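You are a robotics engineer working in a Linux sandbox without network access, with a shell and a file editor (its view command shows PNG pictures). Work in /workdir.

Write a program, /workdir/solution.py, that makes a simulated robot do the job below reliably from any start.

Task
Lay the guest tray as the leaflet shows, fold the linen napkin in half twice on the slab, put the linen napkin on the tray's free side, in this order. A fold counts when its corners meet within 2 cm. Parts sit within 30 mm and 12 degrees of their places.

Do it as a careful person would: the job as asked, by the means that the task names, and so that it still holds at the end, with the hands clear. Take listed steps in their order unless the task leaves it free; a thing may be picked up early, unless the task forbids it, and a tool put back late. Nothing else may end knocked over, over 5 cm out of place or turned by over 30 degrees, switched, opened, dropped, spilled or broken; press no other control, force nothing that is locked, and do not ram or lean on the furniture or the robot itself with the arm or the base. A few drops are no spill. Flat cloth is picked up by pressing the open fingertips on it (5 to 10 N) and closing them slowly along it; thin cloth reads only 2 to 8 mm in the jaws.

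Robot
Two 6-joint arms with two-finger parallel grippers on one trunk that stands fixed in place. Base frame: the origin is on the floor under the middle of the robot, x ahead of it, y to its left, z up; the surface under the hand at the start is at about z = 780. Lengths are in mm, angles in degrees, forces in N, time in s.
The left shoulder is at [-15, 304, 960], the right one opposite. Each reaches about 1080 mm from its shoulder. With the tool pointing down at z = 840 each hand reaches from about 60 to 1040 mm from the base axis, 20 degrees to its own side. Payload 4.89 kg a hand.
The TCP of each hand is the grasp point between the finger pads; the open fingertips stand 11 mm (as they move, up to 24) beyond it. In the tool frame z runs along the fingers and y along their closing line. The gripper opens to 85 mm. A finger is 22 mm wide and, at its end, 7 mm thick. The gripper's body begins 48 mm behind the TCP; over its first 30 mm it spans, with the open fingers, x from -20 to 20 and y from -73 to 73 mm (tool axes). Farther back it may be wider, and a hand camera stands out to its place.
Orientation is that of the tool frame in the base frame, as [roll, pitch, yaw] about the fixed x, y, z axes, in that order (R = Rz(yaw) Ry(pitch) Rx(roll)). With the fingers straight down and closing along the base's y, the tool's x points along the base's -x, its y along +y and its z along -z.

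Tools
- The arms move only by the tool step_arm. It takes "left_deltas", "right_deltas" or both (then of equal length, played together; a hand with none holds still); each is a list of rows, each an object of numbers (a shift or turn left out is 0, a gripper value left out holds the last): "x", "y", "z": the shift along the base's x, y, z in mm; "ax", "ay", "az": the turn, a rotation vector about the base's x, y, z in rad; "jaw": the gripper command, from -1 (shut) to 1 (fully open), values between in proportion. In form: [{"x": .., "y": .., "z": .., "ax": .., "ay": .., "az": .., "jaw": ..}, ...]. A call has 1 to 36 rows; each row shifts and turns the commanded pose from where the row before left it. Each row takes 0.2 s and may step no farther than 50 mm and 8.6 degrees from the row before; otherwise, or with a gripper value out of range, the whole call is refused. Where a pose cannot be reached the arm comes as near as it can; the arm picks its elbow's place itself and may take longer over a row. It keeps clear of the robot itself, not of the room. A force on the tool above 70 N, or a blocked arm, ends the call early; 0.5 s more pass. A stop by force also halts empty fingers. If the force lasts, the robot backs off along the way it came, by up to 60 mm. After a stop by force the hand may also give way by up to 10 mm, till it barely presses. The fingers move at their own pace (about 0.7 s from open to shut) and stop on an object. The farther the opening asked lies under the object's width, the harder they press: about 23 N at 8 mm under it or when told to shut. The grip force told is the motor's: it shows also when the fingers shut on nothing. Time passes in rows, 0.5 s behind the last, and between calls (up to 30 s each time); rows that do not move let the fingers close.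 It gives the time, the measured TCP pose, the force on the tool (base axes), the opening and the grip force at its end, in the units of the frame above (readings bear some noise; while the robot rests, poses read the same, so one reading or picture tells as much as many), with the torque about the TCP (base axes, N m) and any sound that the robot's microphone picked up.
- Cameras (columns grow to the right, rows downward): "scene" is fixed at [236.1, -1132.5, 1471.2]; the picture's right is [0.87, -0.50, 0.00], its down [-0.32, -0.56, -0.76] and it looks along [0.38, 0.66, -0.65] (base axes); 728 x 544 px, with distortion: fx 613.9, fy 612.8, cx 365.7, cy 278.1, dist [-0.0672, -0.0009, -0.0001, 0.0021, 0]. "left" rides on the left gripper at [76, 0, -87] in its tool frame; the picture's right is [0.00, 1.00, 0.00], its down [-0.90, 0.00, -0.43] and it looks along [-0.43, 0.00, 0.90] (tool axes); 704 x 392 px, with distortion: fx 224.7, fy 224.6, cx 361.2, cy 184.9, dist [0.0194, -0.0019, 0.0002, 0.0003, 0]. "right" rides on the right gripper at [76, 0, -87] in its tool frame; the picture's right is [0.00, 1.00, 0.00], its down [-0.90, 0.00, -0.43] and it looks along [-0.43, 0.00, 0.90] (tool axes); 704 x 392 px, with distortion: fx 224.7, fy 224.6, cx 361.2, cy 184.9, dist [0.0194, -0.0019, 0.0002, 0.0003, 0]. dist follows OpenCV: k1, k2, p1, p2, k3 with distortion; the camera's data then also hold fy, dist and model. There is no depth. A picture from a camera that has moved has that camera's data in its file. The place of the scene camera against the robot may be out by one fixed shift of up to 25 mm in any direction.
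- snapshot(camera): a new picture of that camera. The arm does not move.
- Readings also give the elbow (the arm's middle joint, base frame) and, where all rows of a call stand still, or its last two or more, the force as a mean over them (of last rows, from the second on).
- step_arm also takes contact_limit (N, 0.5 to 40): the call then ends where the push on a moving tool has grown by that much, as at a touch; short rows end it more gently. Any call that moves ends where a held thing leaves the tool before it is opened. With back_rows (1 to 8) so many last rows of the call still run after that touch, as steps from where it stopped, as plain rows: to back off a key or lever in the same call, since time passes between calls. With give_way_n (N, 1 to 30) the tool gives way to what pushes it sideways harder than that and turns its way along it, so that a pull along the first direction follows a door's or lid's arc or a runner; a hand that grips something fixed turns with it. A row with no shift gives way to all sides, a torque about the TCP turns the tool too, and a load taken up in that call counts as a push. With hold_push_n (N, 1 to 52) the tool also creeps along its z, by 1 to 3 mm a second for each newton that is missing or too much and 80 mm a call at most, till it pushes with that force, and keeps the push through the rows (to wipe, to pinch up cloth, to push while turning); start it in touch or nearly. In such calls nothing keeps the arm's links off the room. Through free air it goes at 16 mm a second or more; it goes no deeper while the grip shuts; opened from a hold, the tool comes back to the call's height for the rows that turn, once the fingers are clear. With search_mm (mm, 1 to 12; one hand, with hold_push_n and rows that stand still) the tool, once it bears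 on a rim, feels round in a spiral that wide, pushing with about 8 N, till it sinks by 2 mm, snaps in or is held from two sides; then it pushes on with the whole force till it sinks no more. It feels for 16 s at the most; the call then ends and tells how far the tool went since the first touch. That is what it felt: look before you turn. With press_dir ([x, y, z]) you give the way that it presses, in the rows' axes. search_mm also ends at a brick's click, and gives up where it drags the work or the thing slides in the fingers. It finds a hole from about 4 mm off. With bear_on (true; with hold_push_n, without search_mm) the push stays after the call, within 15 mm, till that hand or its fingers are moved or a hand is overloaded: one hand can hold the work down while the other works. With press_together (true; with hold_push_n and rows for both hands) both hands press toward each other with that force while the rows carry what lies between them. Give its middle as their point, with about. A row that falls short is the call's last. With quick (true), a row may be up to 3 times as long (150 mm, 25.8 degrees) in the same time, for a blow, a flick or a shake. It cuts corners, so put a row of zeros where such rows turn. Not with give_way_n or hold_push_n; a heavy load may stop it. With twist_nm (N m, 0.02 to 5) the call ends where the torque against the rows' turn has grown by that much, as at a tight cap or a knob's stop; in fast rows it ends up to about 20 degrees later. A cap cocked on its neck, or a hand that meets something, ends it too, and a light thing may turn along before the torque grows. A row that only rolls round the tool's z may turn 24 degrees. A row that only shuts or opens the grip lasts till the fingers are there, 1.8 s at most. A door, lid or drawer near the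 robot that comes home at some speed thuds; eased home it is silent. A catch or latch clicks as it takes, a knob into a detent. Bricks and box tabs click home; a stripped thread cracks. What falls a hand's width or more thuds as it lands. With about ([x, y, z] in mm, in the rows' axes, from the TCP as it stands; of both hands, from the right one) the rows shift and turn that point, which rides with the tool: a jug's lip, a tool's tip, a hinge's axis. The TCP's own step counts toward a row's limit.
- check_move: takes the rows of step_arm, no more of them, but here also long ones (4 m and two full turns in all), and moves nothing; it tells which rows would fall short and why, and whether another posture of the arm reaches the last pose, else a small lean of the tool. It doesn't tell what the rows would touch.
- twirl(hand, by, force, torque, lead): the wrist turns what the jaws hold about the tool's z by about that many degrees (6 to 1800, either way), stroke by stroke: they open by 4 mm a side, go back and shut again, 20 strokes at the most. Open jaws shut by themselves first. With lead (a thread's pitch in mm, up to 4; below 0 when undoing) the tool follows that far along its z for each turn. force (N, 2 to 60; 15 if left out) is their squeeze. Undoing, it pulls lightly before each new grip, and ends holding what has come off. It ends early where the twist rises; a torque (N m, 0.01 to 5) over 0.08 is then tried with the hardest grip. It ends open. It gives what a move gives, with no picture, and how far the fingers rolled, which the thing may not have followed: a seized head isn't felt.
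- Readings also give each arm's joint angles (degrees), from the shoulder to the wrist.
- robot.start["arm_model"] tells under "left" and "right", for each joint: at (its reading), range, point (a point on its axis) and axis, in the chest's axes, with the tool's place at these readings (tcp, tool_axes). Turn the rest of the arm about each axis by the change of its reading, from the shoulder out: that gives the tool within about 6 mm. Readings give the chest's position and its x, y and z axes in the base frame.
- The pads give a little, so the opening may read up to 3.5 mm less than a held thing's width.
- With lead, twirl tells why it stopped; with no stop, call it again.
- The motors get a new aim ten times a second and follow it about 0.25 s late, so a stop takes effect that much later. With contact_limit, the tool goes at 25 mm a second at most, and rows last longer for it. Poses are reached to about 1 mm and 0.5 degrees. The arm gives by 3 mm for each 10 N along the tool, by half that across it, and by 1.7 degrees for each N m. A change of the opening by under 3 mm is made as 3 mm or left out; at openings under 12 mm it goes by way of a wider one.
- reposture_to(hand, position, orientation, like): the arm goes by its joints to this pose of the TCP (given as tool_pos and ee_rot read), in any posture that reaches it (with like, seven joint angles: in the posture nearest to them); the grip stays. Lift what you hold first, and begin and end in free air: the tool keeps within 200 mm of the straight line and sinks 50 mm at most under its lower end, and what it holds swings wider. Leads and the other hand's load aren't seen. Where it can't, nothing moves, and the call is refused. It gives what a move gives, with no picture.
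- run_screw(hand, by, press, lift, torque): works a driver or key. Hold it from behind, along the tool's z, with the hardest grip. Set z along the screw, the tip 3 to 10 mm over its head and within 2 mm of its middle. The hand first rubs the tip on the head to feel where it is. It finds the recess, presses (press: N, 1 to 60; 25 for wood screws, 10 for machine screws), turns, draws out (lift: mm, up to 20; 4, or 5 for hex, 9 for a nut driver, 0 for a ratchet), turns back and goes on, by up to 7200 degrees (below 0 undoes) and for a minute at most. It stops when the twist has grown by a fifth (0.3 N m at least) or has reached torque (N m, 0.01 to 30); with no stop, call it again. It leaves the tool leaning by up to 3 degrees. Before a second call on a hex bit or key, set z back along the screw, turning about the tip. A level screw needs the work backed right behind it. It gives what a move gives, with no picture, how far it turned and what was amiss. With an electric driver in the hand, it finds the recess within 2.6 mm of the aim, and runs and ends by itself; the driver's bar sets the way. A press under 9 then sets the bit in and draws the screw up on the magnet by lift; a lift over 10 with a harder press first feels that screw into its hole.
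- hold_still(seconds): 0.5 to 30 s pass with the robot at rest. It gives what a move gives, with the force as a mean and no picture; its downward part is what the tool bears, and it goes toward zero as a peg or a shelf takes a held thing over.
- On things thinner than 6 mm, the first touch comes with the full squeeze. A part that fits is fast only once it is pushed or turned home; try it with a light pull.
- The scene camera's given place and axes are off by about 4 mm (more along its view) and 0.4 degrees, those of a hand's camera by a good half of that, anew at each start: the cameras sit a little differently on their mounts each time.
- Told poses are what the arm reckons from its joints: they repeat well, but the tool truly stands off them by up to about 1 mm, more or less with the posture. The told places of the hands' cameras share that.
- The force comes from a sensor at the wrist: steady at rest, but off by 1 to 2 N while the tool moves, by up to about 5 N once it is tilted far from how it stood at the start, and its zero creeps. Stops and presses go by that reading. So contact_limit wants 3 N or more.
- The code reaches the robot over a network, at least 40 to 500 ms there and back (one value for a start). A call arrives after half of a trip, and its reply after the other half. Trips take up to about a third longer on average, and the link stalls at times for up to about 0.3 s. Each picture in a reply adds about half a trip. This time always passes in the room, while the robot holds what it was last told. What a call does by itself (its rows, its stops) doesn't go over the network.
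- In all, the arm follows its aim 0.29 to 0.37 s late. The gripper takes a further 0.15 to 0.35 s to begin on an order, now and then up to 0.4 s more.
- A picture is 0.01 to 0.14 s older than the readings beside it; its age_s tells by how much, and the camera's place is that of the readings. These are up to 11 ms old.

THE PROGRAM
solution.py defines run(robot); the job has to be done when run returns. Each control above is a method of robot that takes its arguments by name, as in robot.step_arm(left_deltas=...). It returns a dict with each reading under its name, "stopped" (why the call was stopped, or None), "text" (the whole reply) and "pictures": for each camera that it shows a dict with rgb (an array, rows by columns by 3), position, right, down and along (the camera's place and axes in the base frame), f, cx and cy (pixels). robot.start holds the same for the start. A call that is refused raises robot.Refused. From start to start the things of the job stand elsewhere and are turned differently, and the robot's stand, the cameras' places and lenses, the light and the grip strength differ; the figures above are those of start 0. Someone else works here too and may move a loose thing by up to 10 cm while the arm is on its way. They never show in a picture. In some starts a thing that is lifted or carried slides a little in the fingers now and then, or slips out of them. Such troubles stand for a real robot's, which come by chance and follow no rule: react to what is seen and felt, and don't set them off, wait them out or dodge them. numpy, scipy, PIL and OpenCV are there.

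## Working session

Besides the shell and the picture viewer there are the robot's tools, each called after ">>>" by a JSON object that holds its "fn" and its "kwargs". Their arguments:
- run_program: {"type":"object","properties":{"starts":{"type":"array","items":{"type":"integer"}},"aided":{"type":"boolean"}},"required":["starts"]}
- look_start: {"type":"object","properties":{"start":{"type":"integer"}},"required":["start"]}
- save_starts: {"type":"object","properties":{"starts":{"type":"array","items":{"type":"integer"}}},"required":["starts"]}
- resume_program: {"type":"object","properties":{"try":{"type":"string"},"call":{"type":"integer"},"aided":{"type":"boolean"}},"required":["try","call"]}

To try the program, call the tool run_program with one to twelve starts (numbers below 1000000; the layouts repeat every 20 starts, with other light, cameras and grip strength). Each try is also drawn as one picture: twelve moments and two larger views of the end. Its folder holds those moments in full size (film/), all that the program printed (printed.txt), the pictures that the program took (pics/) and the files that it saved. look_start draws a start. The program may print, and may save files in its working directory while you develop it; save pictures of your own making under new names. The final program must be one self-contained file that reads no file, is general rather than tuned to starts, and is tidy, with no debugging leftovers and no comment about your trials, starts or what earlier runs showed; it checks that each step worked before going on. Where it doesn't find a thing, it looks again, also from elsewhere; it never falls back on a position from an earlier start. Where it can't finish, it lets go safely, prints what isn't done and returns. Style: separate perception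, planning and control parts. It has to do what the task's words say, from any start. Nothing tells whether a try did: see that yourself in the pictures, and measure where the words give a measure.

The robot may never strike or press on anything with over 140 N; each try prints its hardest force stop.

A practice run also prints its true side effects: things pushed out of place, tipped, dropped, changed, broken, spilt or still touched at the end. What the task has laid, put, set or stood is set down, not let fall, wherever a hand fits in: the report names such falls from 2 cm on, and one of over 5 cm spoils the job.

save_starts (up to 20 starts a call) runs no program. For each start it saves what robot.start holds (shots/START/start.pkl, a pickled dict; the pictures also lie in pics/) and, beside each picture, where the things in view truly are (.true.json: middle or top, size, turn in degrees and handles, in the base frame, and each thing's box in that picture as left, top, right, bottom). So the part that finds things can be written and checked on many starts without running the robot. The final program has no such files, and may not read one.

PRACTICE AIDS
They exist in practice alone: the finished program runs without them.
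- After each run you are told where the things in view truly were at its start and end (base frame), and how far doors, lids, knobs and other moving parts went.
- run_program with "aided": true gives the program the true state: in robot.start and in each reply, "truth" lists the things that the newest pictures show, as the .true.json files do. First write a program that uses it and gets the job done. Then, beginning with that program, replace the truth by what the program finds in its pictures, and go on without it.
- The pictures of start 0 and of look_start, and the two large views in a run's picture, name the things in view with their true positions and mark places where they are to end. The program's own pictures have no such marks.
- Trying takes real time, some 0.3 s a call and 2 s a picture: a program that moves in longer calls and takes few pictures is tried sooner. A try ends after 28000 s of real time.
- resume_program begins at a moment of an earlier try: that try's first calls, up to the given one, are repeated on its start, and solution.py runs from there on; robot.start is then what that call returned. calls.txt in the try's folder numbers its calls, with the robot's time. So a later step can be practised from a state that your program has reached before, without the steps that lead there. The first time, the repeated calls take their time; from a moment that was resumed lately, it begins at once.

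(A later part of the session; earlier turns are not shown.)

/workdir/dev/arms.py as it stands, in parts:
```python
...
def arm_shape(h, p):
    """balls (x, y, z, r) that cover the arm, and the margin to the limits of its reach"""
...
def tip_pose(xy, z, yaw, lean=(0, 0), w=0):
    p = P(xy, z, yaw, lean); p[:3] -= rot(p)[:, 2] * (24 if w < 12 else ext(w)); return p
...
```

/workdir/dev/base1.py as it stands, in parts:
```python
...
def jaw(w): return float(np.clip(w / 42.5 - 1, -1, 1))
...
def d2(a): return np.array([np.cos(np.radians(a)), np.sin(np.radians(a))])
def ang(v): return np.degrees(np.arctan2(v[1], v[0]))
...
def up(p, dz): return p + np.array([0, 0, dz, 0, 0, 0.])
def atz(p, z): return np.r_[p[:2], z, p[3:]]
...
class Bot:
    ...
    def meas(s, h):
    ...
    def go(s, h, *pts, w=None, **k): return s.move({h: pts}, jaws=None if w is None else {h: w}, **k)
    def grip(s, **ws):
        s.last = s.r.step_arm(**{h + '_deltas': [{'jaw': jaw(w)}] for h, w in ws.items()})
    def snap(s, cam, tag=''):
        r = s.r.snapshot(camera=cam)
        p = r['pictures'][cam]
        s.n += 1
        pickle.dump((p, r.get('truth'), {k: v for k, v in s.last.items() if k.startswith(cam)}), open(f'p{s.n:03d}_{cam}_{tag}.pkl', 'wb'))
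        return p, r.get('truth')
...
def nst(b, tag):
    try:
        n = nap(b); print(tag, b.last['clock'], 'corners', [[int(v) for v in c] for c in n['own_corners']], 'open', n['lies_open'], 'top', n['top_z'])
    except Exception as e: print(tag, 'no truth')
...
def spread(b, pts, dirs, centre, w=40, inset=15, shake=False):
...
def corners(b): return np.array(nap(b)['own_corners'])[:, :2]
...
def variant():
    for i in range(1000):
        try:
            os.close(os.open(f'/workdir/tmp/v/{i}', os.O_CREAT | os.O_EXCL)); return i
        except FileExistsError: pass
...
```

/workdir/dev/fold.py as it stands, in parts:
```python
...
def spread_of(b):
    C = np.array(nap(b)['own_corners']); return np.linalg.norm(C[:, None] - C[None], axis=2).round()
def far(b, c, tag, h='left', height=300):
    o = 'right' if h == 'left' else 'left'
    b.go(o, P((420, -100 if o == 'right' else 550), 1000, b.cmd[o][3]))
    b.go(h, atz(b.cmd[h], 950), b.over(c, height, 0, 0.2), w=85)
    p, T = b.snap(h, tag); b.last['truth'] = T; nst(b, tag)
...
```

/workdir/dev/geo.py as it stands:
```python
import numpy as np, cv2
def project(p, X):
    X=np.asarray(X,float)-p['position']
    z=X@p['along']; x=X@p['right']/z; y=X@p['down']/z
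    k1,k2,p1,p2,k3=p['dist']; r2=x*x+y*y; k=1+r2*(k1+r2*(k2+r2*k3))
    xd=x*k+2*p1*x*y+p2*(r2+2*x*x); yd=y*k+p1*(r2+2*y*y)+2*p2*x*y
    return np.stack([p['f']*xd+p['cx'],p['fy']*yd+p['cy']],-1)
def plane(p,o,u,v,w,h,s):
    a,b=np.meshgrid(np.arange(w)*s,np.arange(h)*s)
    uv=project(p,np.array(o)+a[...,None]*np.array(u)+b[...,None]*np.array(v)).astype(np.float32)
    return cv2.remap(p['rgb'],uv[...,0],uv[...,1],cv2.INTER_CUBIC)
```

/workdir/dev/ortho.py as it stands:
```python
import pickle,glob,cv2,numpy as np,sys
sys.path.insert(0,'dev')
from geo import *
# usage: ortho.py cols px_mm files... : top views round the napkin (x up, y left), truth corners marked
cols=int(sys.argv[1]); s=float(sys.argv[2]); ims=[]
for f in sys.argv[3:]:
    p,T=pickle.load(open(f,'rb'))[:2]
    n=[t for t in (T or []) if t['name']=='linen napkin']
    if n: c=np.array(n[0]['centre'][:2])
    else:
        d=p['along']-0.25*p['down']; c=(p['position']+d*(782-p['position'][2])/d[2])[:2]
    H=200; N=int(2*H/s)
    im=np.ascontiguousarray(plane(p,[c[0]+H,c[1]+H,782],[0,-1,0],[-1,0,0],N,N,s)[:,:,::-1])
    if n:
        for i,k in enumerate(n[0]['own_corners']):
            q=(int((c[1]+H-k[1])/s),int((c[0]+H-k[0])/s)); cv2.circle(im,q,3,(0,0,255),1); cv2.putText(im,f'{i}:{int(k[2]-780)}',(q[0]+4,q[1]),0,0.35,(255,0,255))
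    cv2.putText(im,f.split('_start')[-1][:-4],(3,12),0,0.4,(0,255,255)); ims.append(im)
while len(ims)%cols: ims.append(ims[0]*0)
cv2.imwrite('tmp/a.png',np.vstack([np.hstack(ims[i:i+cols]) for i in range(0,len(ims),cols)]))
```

>>> {"fn": "resume_program", "kwargs": {"try": "runs/023_start3", "call": 135, "aided": true}}

```text
start 3: the program ran to its end; ended at 395 s after 18 calls; force stops 0; side effects: guest napkin is still touched; picture: runs/032_start3/film.png
truly, at the start (base frame, mm): guest tray middle [500.0, -210.0, 792.0], turned -90.0 degrees; teacup middle [754.0, -524.0, 811.0], turned -20.0 degrees; teacup middle [637.0, 139.0, 811.0], turned -175.0 degrees; creamer middle [724.0, -338.0, 813.0], turned -72.0 degrees; tea saucer middle [464.0, 150.0, 791.0], turned -92.0 degrees; wrapped tea cake middle [693.0, -261.0, 791.0], turned -104.0 degrees; wrapped rice cake middle [705.0, -176.0, 791.0], turned -112.0 degrees; linen napkin middle [424.0, -621.0, 797.0], its own corners [[438.0, -617.0, 781.0], [397.0, -699.0, 781.0], [471.0, -711.0, 781.0], [480.0, -490.0, 781.0]], 34% lying open; slab top [820.0, -100.0, 780.0], turned -90.0 degrees; tray's free side top [452.0, -125.0, 782.0], turned -90.0 degrees; leaflet middle [881.0, -160.0, 913.0], turned -88.0 degrees; tower post middle [580.0, -840.0, 894.0], turned -90.0 degrees
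truly, at the end (base frame, mm): guest tray middle [500.0, -210.0, 792.0], turned -90.0 degrees; teacup middle [581.0, -229.0, 814.0], turned 91.0 degrees; teacup middle [581.0, -101.0, 814.0], turned 90.0 degrees; creamer middle [593.0, -341.0, 816.0], turned -91.0 degrees; tea saucer middle [447.0, -299.0, 794.0], turned -93.0 degrees; wrapped tea cake middle [447.0, -299.0, 800.0], turned -90.0 degrees; wrapped rice cake middle [446.0, -298.0, 822.0], turned -90.0 degrees; linen napkin middle [514.0, 241.0, 892.0], its own corners [[457.0, 177.0, 855.0], [450.0, 251.0, 843.0], [452.0, 227.0, 838.0], [465.0, 230.0, 812.0]], 10% lying open; slab top [820.0, -100.0, 780.0], turned -90.0 degrees; tray's free side top [452.0, -125.0, 782.0], turned -90.0 degrees; large cup middle [639.0, 608.0, 814.0], turned 58.0 degrees
variant 0
creased 358.5 corners [[491, 101, 784], [420, 348, 794], [416, 349, 781], [494, 100, 784]] open 0.49 top 797.0
creased 359.9 corners [[492, 101, 784], [420, 348, 794], [415, 350, 781], [494, 101, 783]] open 0.49 top 797.0
pinched 384.0 [(10.6, 26.9), (10.9, 28.7)]
pinched 384.0 corners [[482, 133, 783], [430, 316, 794], [424, 318, 781], [484, 132, 781]] open 0.38 top 812.0
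p [(10.6, 26.9, 6.1), (10.9, 28.7, 6.8)] [[0, 33, 2], [0, -33, 13], [0, -33, 0], [0, 32, 0]] 812.0
3 [(10.6, 27.0, 0.0), (10.6, 28.7, 2.7)] [[-2, 33, 2], [0, -33, 13], [0, -33, 0], [-1, 31, 0]] 813.0
5 [(10.6, 26.9, -0.9), (9.9, 28.1, -1.1)] [[-1, 31, 1], [-1, -35, 12], [-1, -35, 0], [-2, 30, 0]] 817.0
10 [(10.6, 27.0, -0.2), (9.9, 27.9, -1.2)] [[-1, 32, 0], [0, -37, 11], [-1, -37, 0], [-1, 31, 0]] 826.0
20 [(10.6, 26.9, -0.5), (9.9, 28.0, -1.0)] [[-6, 38, 0], [0, -47, 11], [0, -47, 0], [-4, 36, 0]] 846.0
30 [(10.6, 27.2, -0.1), (9.9, 28.0, -0.4)] [[-7, 64, 1], [-2, -68, 8], [0, -71, 0], [-7, 59, 0]] 876.0
40 [(10.6, 27.3, -0.7), (9.9, 28.2, -1.0)] [[-12, 82, 29], [1, -105, 15], [0, -132, 12], [1, 101, 0]] 916.0
45 [(10.6, 27.5, -0.1), (9.9, 27.8, -0.5)] [[-11, 82, 74], [0, -101, 62], [0, -128, 57], [10, 132, 31]] 961.0
```

>>> {"fn": "resume_program", "kwargs": {"try": "runs/023_start3", "call": 135, "aided": true}}

```text
start 3: the program ran to its end; ended at 377 s after 14 calls; force stops 0; side effects: guest napkin is still touched; picture: runs/033_start3/film.png
truly, at the start (base frame, mm): guest tray middle [500.0, -210.0, 792.0], turned -90.0 degrees; teacup middle [754.0, -524.0, 811.0], turned -20.0 degrees; teacup middle [637.0, 139.0, 811.0], turned -175.0 degrees; creamer middle [724.0, -338.0, 813.0], turned -72.0 degrees; tea saucer middle [464.0, 150.0, 791.0], turned -92.0 degrees; wrapped tea cake middle [693.0, -261.0, 791.0], turned -104.0 degrees; wrapped rice cake middle [705.0, -176.0, 791.0], turned -112.0 degrees; linen napkin middle [424.0, -621.0, 797.0], its own corners [[438.0, -617.0, 781.0], [397.0, -699.0, 781.0], [471.0, -711.0, 781.0], [480.0, -490.0, 781.0]], 34% lying open; slab top [820.0, -100.0, 780.0], turned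 -90.0 degrees; tray's free side top [452.0, -125.0, 782.0], turned -90.0 degrees; leaflet middle [881.0, -160.0, 913.0], turned -88.0 degrees; tower post middle [580.0, -840.0, 894.0], turned -90.0 degrees
truly, at the end (base frame, mm): guest tray middle [500.0, -210.0, 792.0], turned -90.0 degrees; teacup middle [581.0, -229.0, 814.0], turned 91.0 degrees; teacup middle [581.0, -101.0, 814.0], turned 90.0 degrees; creamer middle [593.0, -341.0, 816.0], turned -91.0 degrees; tea saucer middle [447.0, -299.0, 794.0], turned -93.0 degrees; wrapped tea cake middle [447.0, -299.0, 800.0], turned -90.0 degrees; wrapped rice cake middle [446.0, -298.0, 822.0], turned -90.0 degrees; linen napkin middle [515.0, 189.0, 887.0], its own corners [[446.0, 171.0, 836.0], [454.0, 205.0, 840.0], [451.0, 182.0, 834.0], [468.0, 179.0, 807.0]], 7% lying open; slab top [820.0, -100.0, 780.0], turned -90.0 degrees; tray's free side top [452.0, -125.0, 782.0], turned -90.0 degrees; large cup middle [639.0, 608.0, 814.0], turned 58.0 degrees
variant 1
SHORT left [2.  0.6 9.3 0.1 0.6 0.1] []
SHORT right [0.6 2.1 9.5 0.1 0.1 0.6] []
pinched 365.1 [(21.4, 2.3), (3.3, 28.7)]
pinched 365.1 corners [[465, 86, 786], [440, 270, 793], [435, 273, 781], [475, 77, 781]] open 0.39 top 816.0
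p [(21.4, 2.3, 13.8), (3.3, 28.7, 11.5)] [[-5, 37, 5], [-2, -37, 12], [-3, -35, 0], [0, 29, 0]] 816.0
3 [(10.9, 25.6, 13.3), (3.3, 28.6, 8.1)] [[-1, 36, 4], [1, -36, 13], [1, -35, 0], [5, 26, 0]] 816.0
SHORT left [-1.4 -0.1 -7.4 -0.  -0.6  0.1] []
SHORT right [-0.5 -2.5 -7.4 -0.  -0.1 -0.4] []
5 [(10.9, 24.8, 2.2), (3.3, 28.9, 0.8)] [[-1, 36, 4], [0, -38, 12], [-1, -37, 0], [6, 26, 0]] 816.0
10 [(10.9, 25.8, -0.9), (3.3, 28.6, 0.0)] [[-3, 37, 1], [-2, -40, 12], [-2, -39, 0], [6, 24, 0]] 827.0
20 [(10.9, 25.8, -1.1), (3.3, 29.1, -0.9)] [[-7, 41, 0], [-3, -49, 11], [-3, -49, 0], [3, 27, 0]] 847.0
30 [(10.9, 25.7, -0.1), (3.3, 28.3, -1.1)] [[-10, 60, 0], [-2, -66, 8], [-1, -68, 0], [1, 44, 0]] 876.0
40 [(10.9, 25.8, 0.2), (3.3, 28.5, -0.8)] [[-6, 109, 9], [1, -99, 14], [-1, -124, 7], [3, 92, 0]] 916.0
45 [(10.9, 25.4, -0.9), (3.3, 29.1, -0.6)] [[-9, 124, 55], [0, -104, 58], [-1, -129, 53], [11, 131, 26]] 962.0
```

```bash
cd /workdir; python3 - <<'EOF'
import pickle,cv2,numpy as np,glob
ims=[]
for f in sorted(glob.glob('runs/03[23]_start3/p*hang*.pkl')):
    im=pickle.load(open(f,'rb'))[0]['rgb'][:,:,::-1]
    ims.append(cv2.resize((255*(im[130:330,260:460]/255.)**0.8).astype(np.uint8),None,fx=3,fy=3,interpolation=cv2.INTER_CUBIC))
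cv2.imwrite('tmp/a.png',np.hstack(ims))
EOF
```

```text
(no output)
```

View /workdir/tmp/a.png

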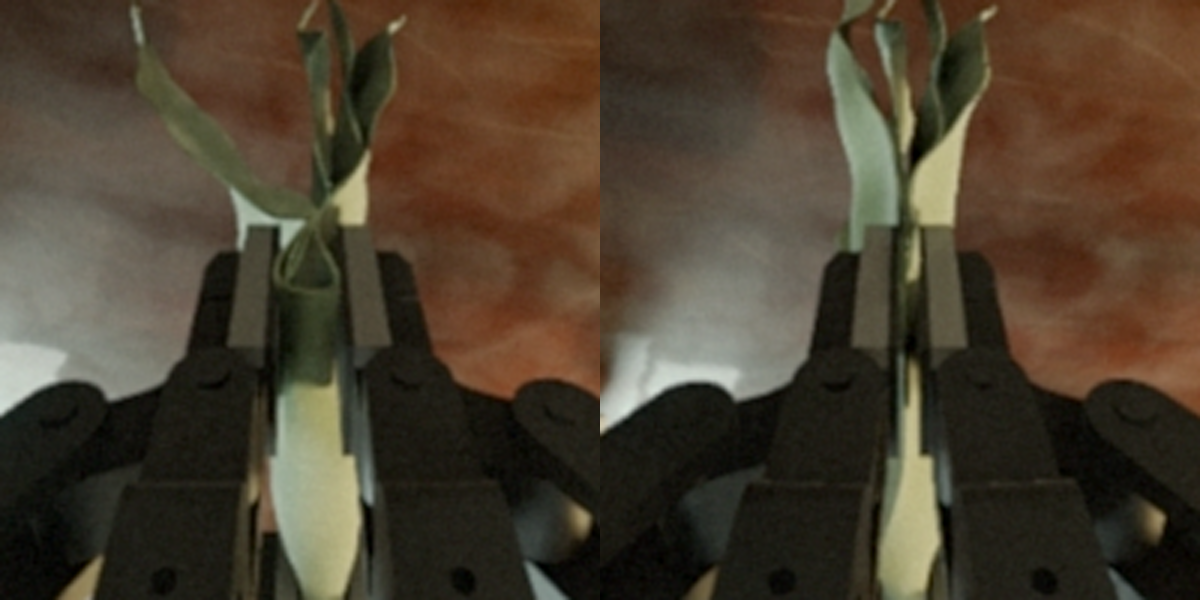

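```bash
cd /workdir
cat >> dev/fold.py <<'EOF'
def one_pinch(b, h, xy, yaw, w, f=9, rate=4):
    p = tip_pose(xy, 785, yaw, w=w)
    b.go(h, atz(b.cmd[h], max(b.cmd[h][2], 880)), atz(p, 880), p, step=[40, 40, 20], w=w)
    ws = [w] * 5 + list(np.arange(w - rate, 13, -rate)) + [0] * 5
    b.last = b.r.step_arm(**{h + '_deltas': [{'jaw': jaw(x)} for x in ws]}, hold_push_n=f)
    b.cmd[h] = up(b.meas(h), -0.3 * f)
    b.go(h, *[up(b.cmd[h], 3)] * 4, w=0)
    print('pinched', b.last['clock'], b.last[h + '_width'], b.last[h + '_grip_force']); nst(b, 'pinched')
def cone_lay(b, h, xy, yaw, crest, end, turn, d, tilt, hang=160, z0=781, pitch=15):
    """crest: direction from the pinch along the new crease"""
    s0 = np.array(end) - d * 1.4 * hang; c1 = d2(crest + turn)
    b.go(h, tip_pose(xy, 840, yaw, -d2(crest) * tilt * .3), tip_pose(xy + d2(crest) * 50, 920, yaw, -d2(crest) * tilt * .8), tip_pose(xy + d2(crest) * 60, 781 + hang + 45, yaw, -d2(crest) * tilt),
         tip_pose(s0 - 15 * d, 781 + hang + 45, yaw + turn, -c1 * tilt), step=25)
    nst(b, 'hang'); print(b.cmd[h].round(), b.last[h + '_width'])
    path = []
    for s, z, l in ((0, 1.02, 0), (.45, .92, .1), (.9, .62, .5), (1.25, .25, .9), (1.4, 0.06, 1)):
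        path.append(tip_pose(s0 + d * s * hang, z0 + z * hang, yaw + turn + tilt * l * np.sign(np.cross(np.r_[c1, 0], np.r_[-d, 0])[2]), -c1 * tilt * (1 - l) - d * pitch * l))
    print('reach', min(arm_shape(h, p)[1] for p in path))
    b.go(h, *path, step=20); nst(b, 'laid')
    b.grip(**{h: 26}); b.go(h, up(b.cmd[h], 40), atz(b.cmd[h], 900)); nst(b, 'free')
EOF
cat > dev/c2.py <<'EOF'
def run(robot):
    b = Bot(robot); v = variant(); print('variant', v)
    b.last['truth'] = b.snap('left', 'flat')[1]
    ctr = np.array([520, 190.]); side = 1
    C = corners(b); e = d2(100); L = C[np.argsort(C @ e)]; A, B = L[:2].mean(0), L[2:].mean(0)
    phi = ang(B - A) - 90; sp = (A + B) / 2 + d2(phi) * 122
    one_pinch(b, 'left', sp, phi, (50, 82)[v])
    cone_lay(b, 'left', sp, phi, phi + 180, (560, 60), -phi, np.array([0, -1.]), (45, 35)[v])
    far(b, (560, 150), 'fold2'); print(spread_of(b))
EOF
rm -f tmp/v/*; cat dev/base1.py dev/arms.py dev/fold.py dev/c2.py > solution.py
```

```text
(no output)
```

>>> {"fn": "resume_program", "kwargs": {"try": "runs/023_start3", "call": 135, "aided": true}}

```text
start 3: the program ran to its end; ended at 379 s after 11 calls; force stops 0; side effects: none; picture: runs/034_start3/film.png
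truly, at the start (base frame, mm): guest tray middle [500.0, -210.0, 792.0], turned -90.0 degrees; teacup middle [754.0, -524.0, 811.0], turned -20.0 degrees; teacup middle [637.0, 139.0, 811.0], turned -175.0 degrees; creamer middle [724.0, -338.0, 813.0], turned -72.0 degrees; tea saucer middle [464.0, 150.0, 791.0], turned -92.0 degrees; wrapped tea cake middle [693.0, -261.0, 791.0], turned -104.0 degrees; wrapped rice cake middle [705.0, -176.0, 791.0], turned -112.0 degrees; linen napkin middle [424.0, -621.0, 797.0], its own corners [[438.0, -617.0, 781.0], [397.0, -699.0, 781.0], [471.0, -711.0, 781.0], [480.0, -490.0, 781.0]], 34% lying open; slab top [820.0, -100.0, 780.0], turned -90.0 degrees; tray's free side top [452.0, -125.0, 782.0], turned -90.0 degrees; leaflet middle [881.0, -160.0, 913.0], turned -88.0 degrees; tower post middle [580.0, -840.0, 894.0], turned -90.0 degrees
truly, at the end (base frame, mm): guest tray middle [500.0, -210.0, 792.0], turned -90.0 degrees; teacup middle [581.0, -229.0, 814.0], turned 91.0 degrees; teacup middle [581.0, -101.0, 814.0], turned 90.0 degrees; creamer middle [593.0, -341.0, 816.0], turned -91.0 degrees; tea saucer middle [447.0, -299.0, 794.0], turned -93.0 degrees; linen napkin middle [551.0, 142.0, 792.0], its own corners [[571.0, 213.0, 789.0], [536.0, 219.0, 791.0], [550.0, 225.0, 781.0], [580.0, 217.0, 806.0]], 24% lying open; slab top [820.0, -100.0, 780.0], turned -90.0 degrees; tray's free side top [452.0, -125.0, 782.0], turned -90.0 degrees; leaflet middle [881.0, -160.0, 913.0], turned -88.0 degrees
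variant 0
pinched 363.7 2.3 11.5
pinched 363.7 corners [[493, 55, 784], [455, 296, 793], [451, 306, 781], [496, 54, 784]] open 0.44 top 812.0
hang 367.5 corners [[567, 307, 816], [538, 335, 830], [553, 317, 819], [576, 314, 807]] open 0.11 top 995.0
[ 543.  299. 1003.    0.   45.   -0.] 2.3
reach 12.512676219756315
laid 372.1 corners [[570, 211, 791], [536, 218, 791], [550, 223, 783], [579, 214, 809]] open 0.23 top 809.0
free 375.0 corners [[571, 213, 789], [536, 219, 791], [550, 225, 781], [580, 217, 806]] open 0.24 top 806.0
fold2 378.4 corners [[571, 213, 789], [536, 219, 791], [550, 225, 781], [580, 217, 806]] open 0.24 top 806.0
[[ 0. 36. 25. 20.]
 [36.  0. 18. 47.]
 [25. 18.  0. 40.]
 [20. 47. 40.  0.]]
```

>>> {"fn": "resume_program", "kwargs": {"try": "runs/023_start3", "call": 135, "aided": true}}

```text
start 3: the program ran to its end; ended at 375 s after 11 calls; force stops 0; side effects: none; picture: runs/035_start3/film.png
truly, at the start (base frame, mm): guest tray middle [500.0, -210.0, 792.0], turned -90.0 degrees; teacup middle [754.0, -524.0, 811.0], turned -20.0 degrees; teacup middle [637.0, 139.0, 811.0], turned -175.0 degrees; creamer middle [724.0, -338.0, 813.0], turned -72.0 degrees; tea saucer middle [464.0, 150.0, 791.0], turned -92.0 degrees; wrapped tea cake middle [693.0, -261.0, 791.0], turned -104.0 degrees; wrapped rice cake middle [705.0, -176.0, 791.0], turned -112.0 degrees; linen napkin middle [424.0, -621.0, 797.0], its own corners [[438.0, -617.0, 781.0], [397.0, -699.0, 781.0], [471.0, -711.0, 781.0], [480.0, -490.0, 781.0]], 34% lying open; slab top [820.0, -100.0, 780.0], turned -90.0 degrees; tray's free side top [452.0, -125.0, 782.0], turned -90.0 degrees; leaflet middle [881.0, -160.0, 913.0], turned -88.0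 degrees; tower post middle [580.0, -840.0, 894.0], turned -90.0 degrees
truly, at the end (base frame, mm): guest tray middle [500.0, -210.0, 792.0], turned -90.0 degrees; teacup middle [581.0, -229.0, 814.0], turned 91.0 degrees; teacup middle [581.0, -101.0, 814.0], turned 90.0 degrees; creamer middle [593.0, -341.0, 816.0], turned -91.0 degrees; tea saucer middle [447.0, -299.0, 794.0], turned -93.0 degrees; linen napkin middle [535.0, 128.0, 786.0], its own corners [[509.0, 210.0, 782.0], [532.0, 208.0, 798.0], [534.0, 218.0, 784.0], [519.0, 214.0, 795.0]], 26% lying open; slab top [820.0, -100.0, 780.0], turned -90.0 degrees; tray's free side top [452.0, -125.0, 782.0], turned -90.0 degrees; leaflet middle [881.0, -160.0, 913.0], turned -88.0 degrees
variant 1
pinched 360.5 10.6 26.7
pinched 360.5 corners [[498, 64, 784], [464, 302, 794], [460, 306, 781], [501, 63, 784]] open 0.42 top 809.0
hang 364.3 corners [[516, 294, 824], [528, 333, 838], [528, 307, 828], [523, 299, 823]] open 0.11 top 1009.0
[ 546.  299. 1006.    0.   35.   -0.] 10.6
reach 53.08234982830686
laid 368.9 corners [[509, 210, 782], [534, 211, 797], [535, 218, 783], [519, 214, 795]] open 0.24 top 817.0
free 371.8 corners [[509, 210, 782], [532, 208, 798], [534, 218, 784], [519, 214, 795]] open 0.26 top 801.0
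fold2 375.1 corners [[509, 210, 782], [532, 208, 798], [534, 218, 784], [519, 214, 795]] open 0.26 top 801.0
[[ 0. 28. 26. 17.]
 [28.  0. 17. 15.]
 [26. 17.  0. 19.]
 [17. 15. 19.  0.]]
```

```bash
cd /workdir; python3 dev/ortho.py 2 0.8 runs/034_start3/p*fold*.pkl runs/035_start3/p*fold*.pkl
```

```text
(no output)
```

View /workdir/tmp/a.png

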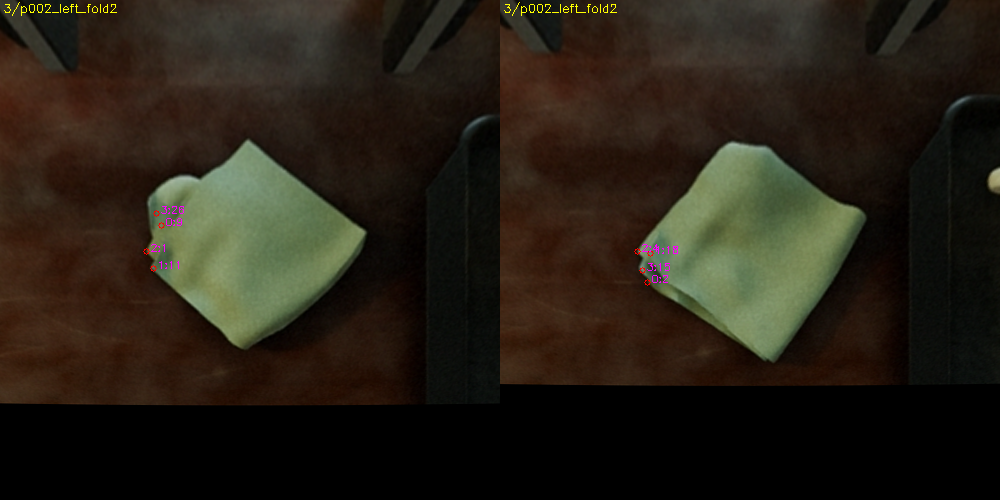

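```bash
cd /workdir; ls; ls dev runs | head -120
```

```text
dev
pics
runs
shots
solution.py
start0
tmp
dev:
arms.py
base0.py
base1.py
c1.py
c2.py
e1.py
e2.py
e3.py
fold.py
geo.py
mont.py
ortho.py

runs:
002_start17
003_start3
004_start3
005_start3
006_start1
006_start3
006_start8
007_start3
008_start3
009_start3
010_start3
011_start3
012_start3
013_start3
014_start3
015_start3
016_start3
017_start3
018_start3
019_start3
020_start3
021_start3
022_start3
023_start3
024_start3
025_start3
026_start3
027_start3
028_start3
029_start3
030_start3
031_start3
032_start3
033_start3
034_start3
035_start3
```

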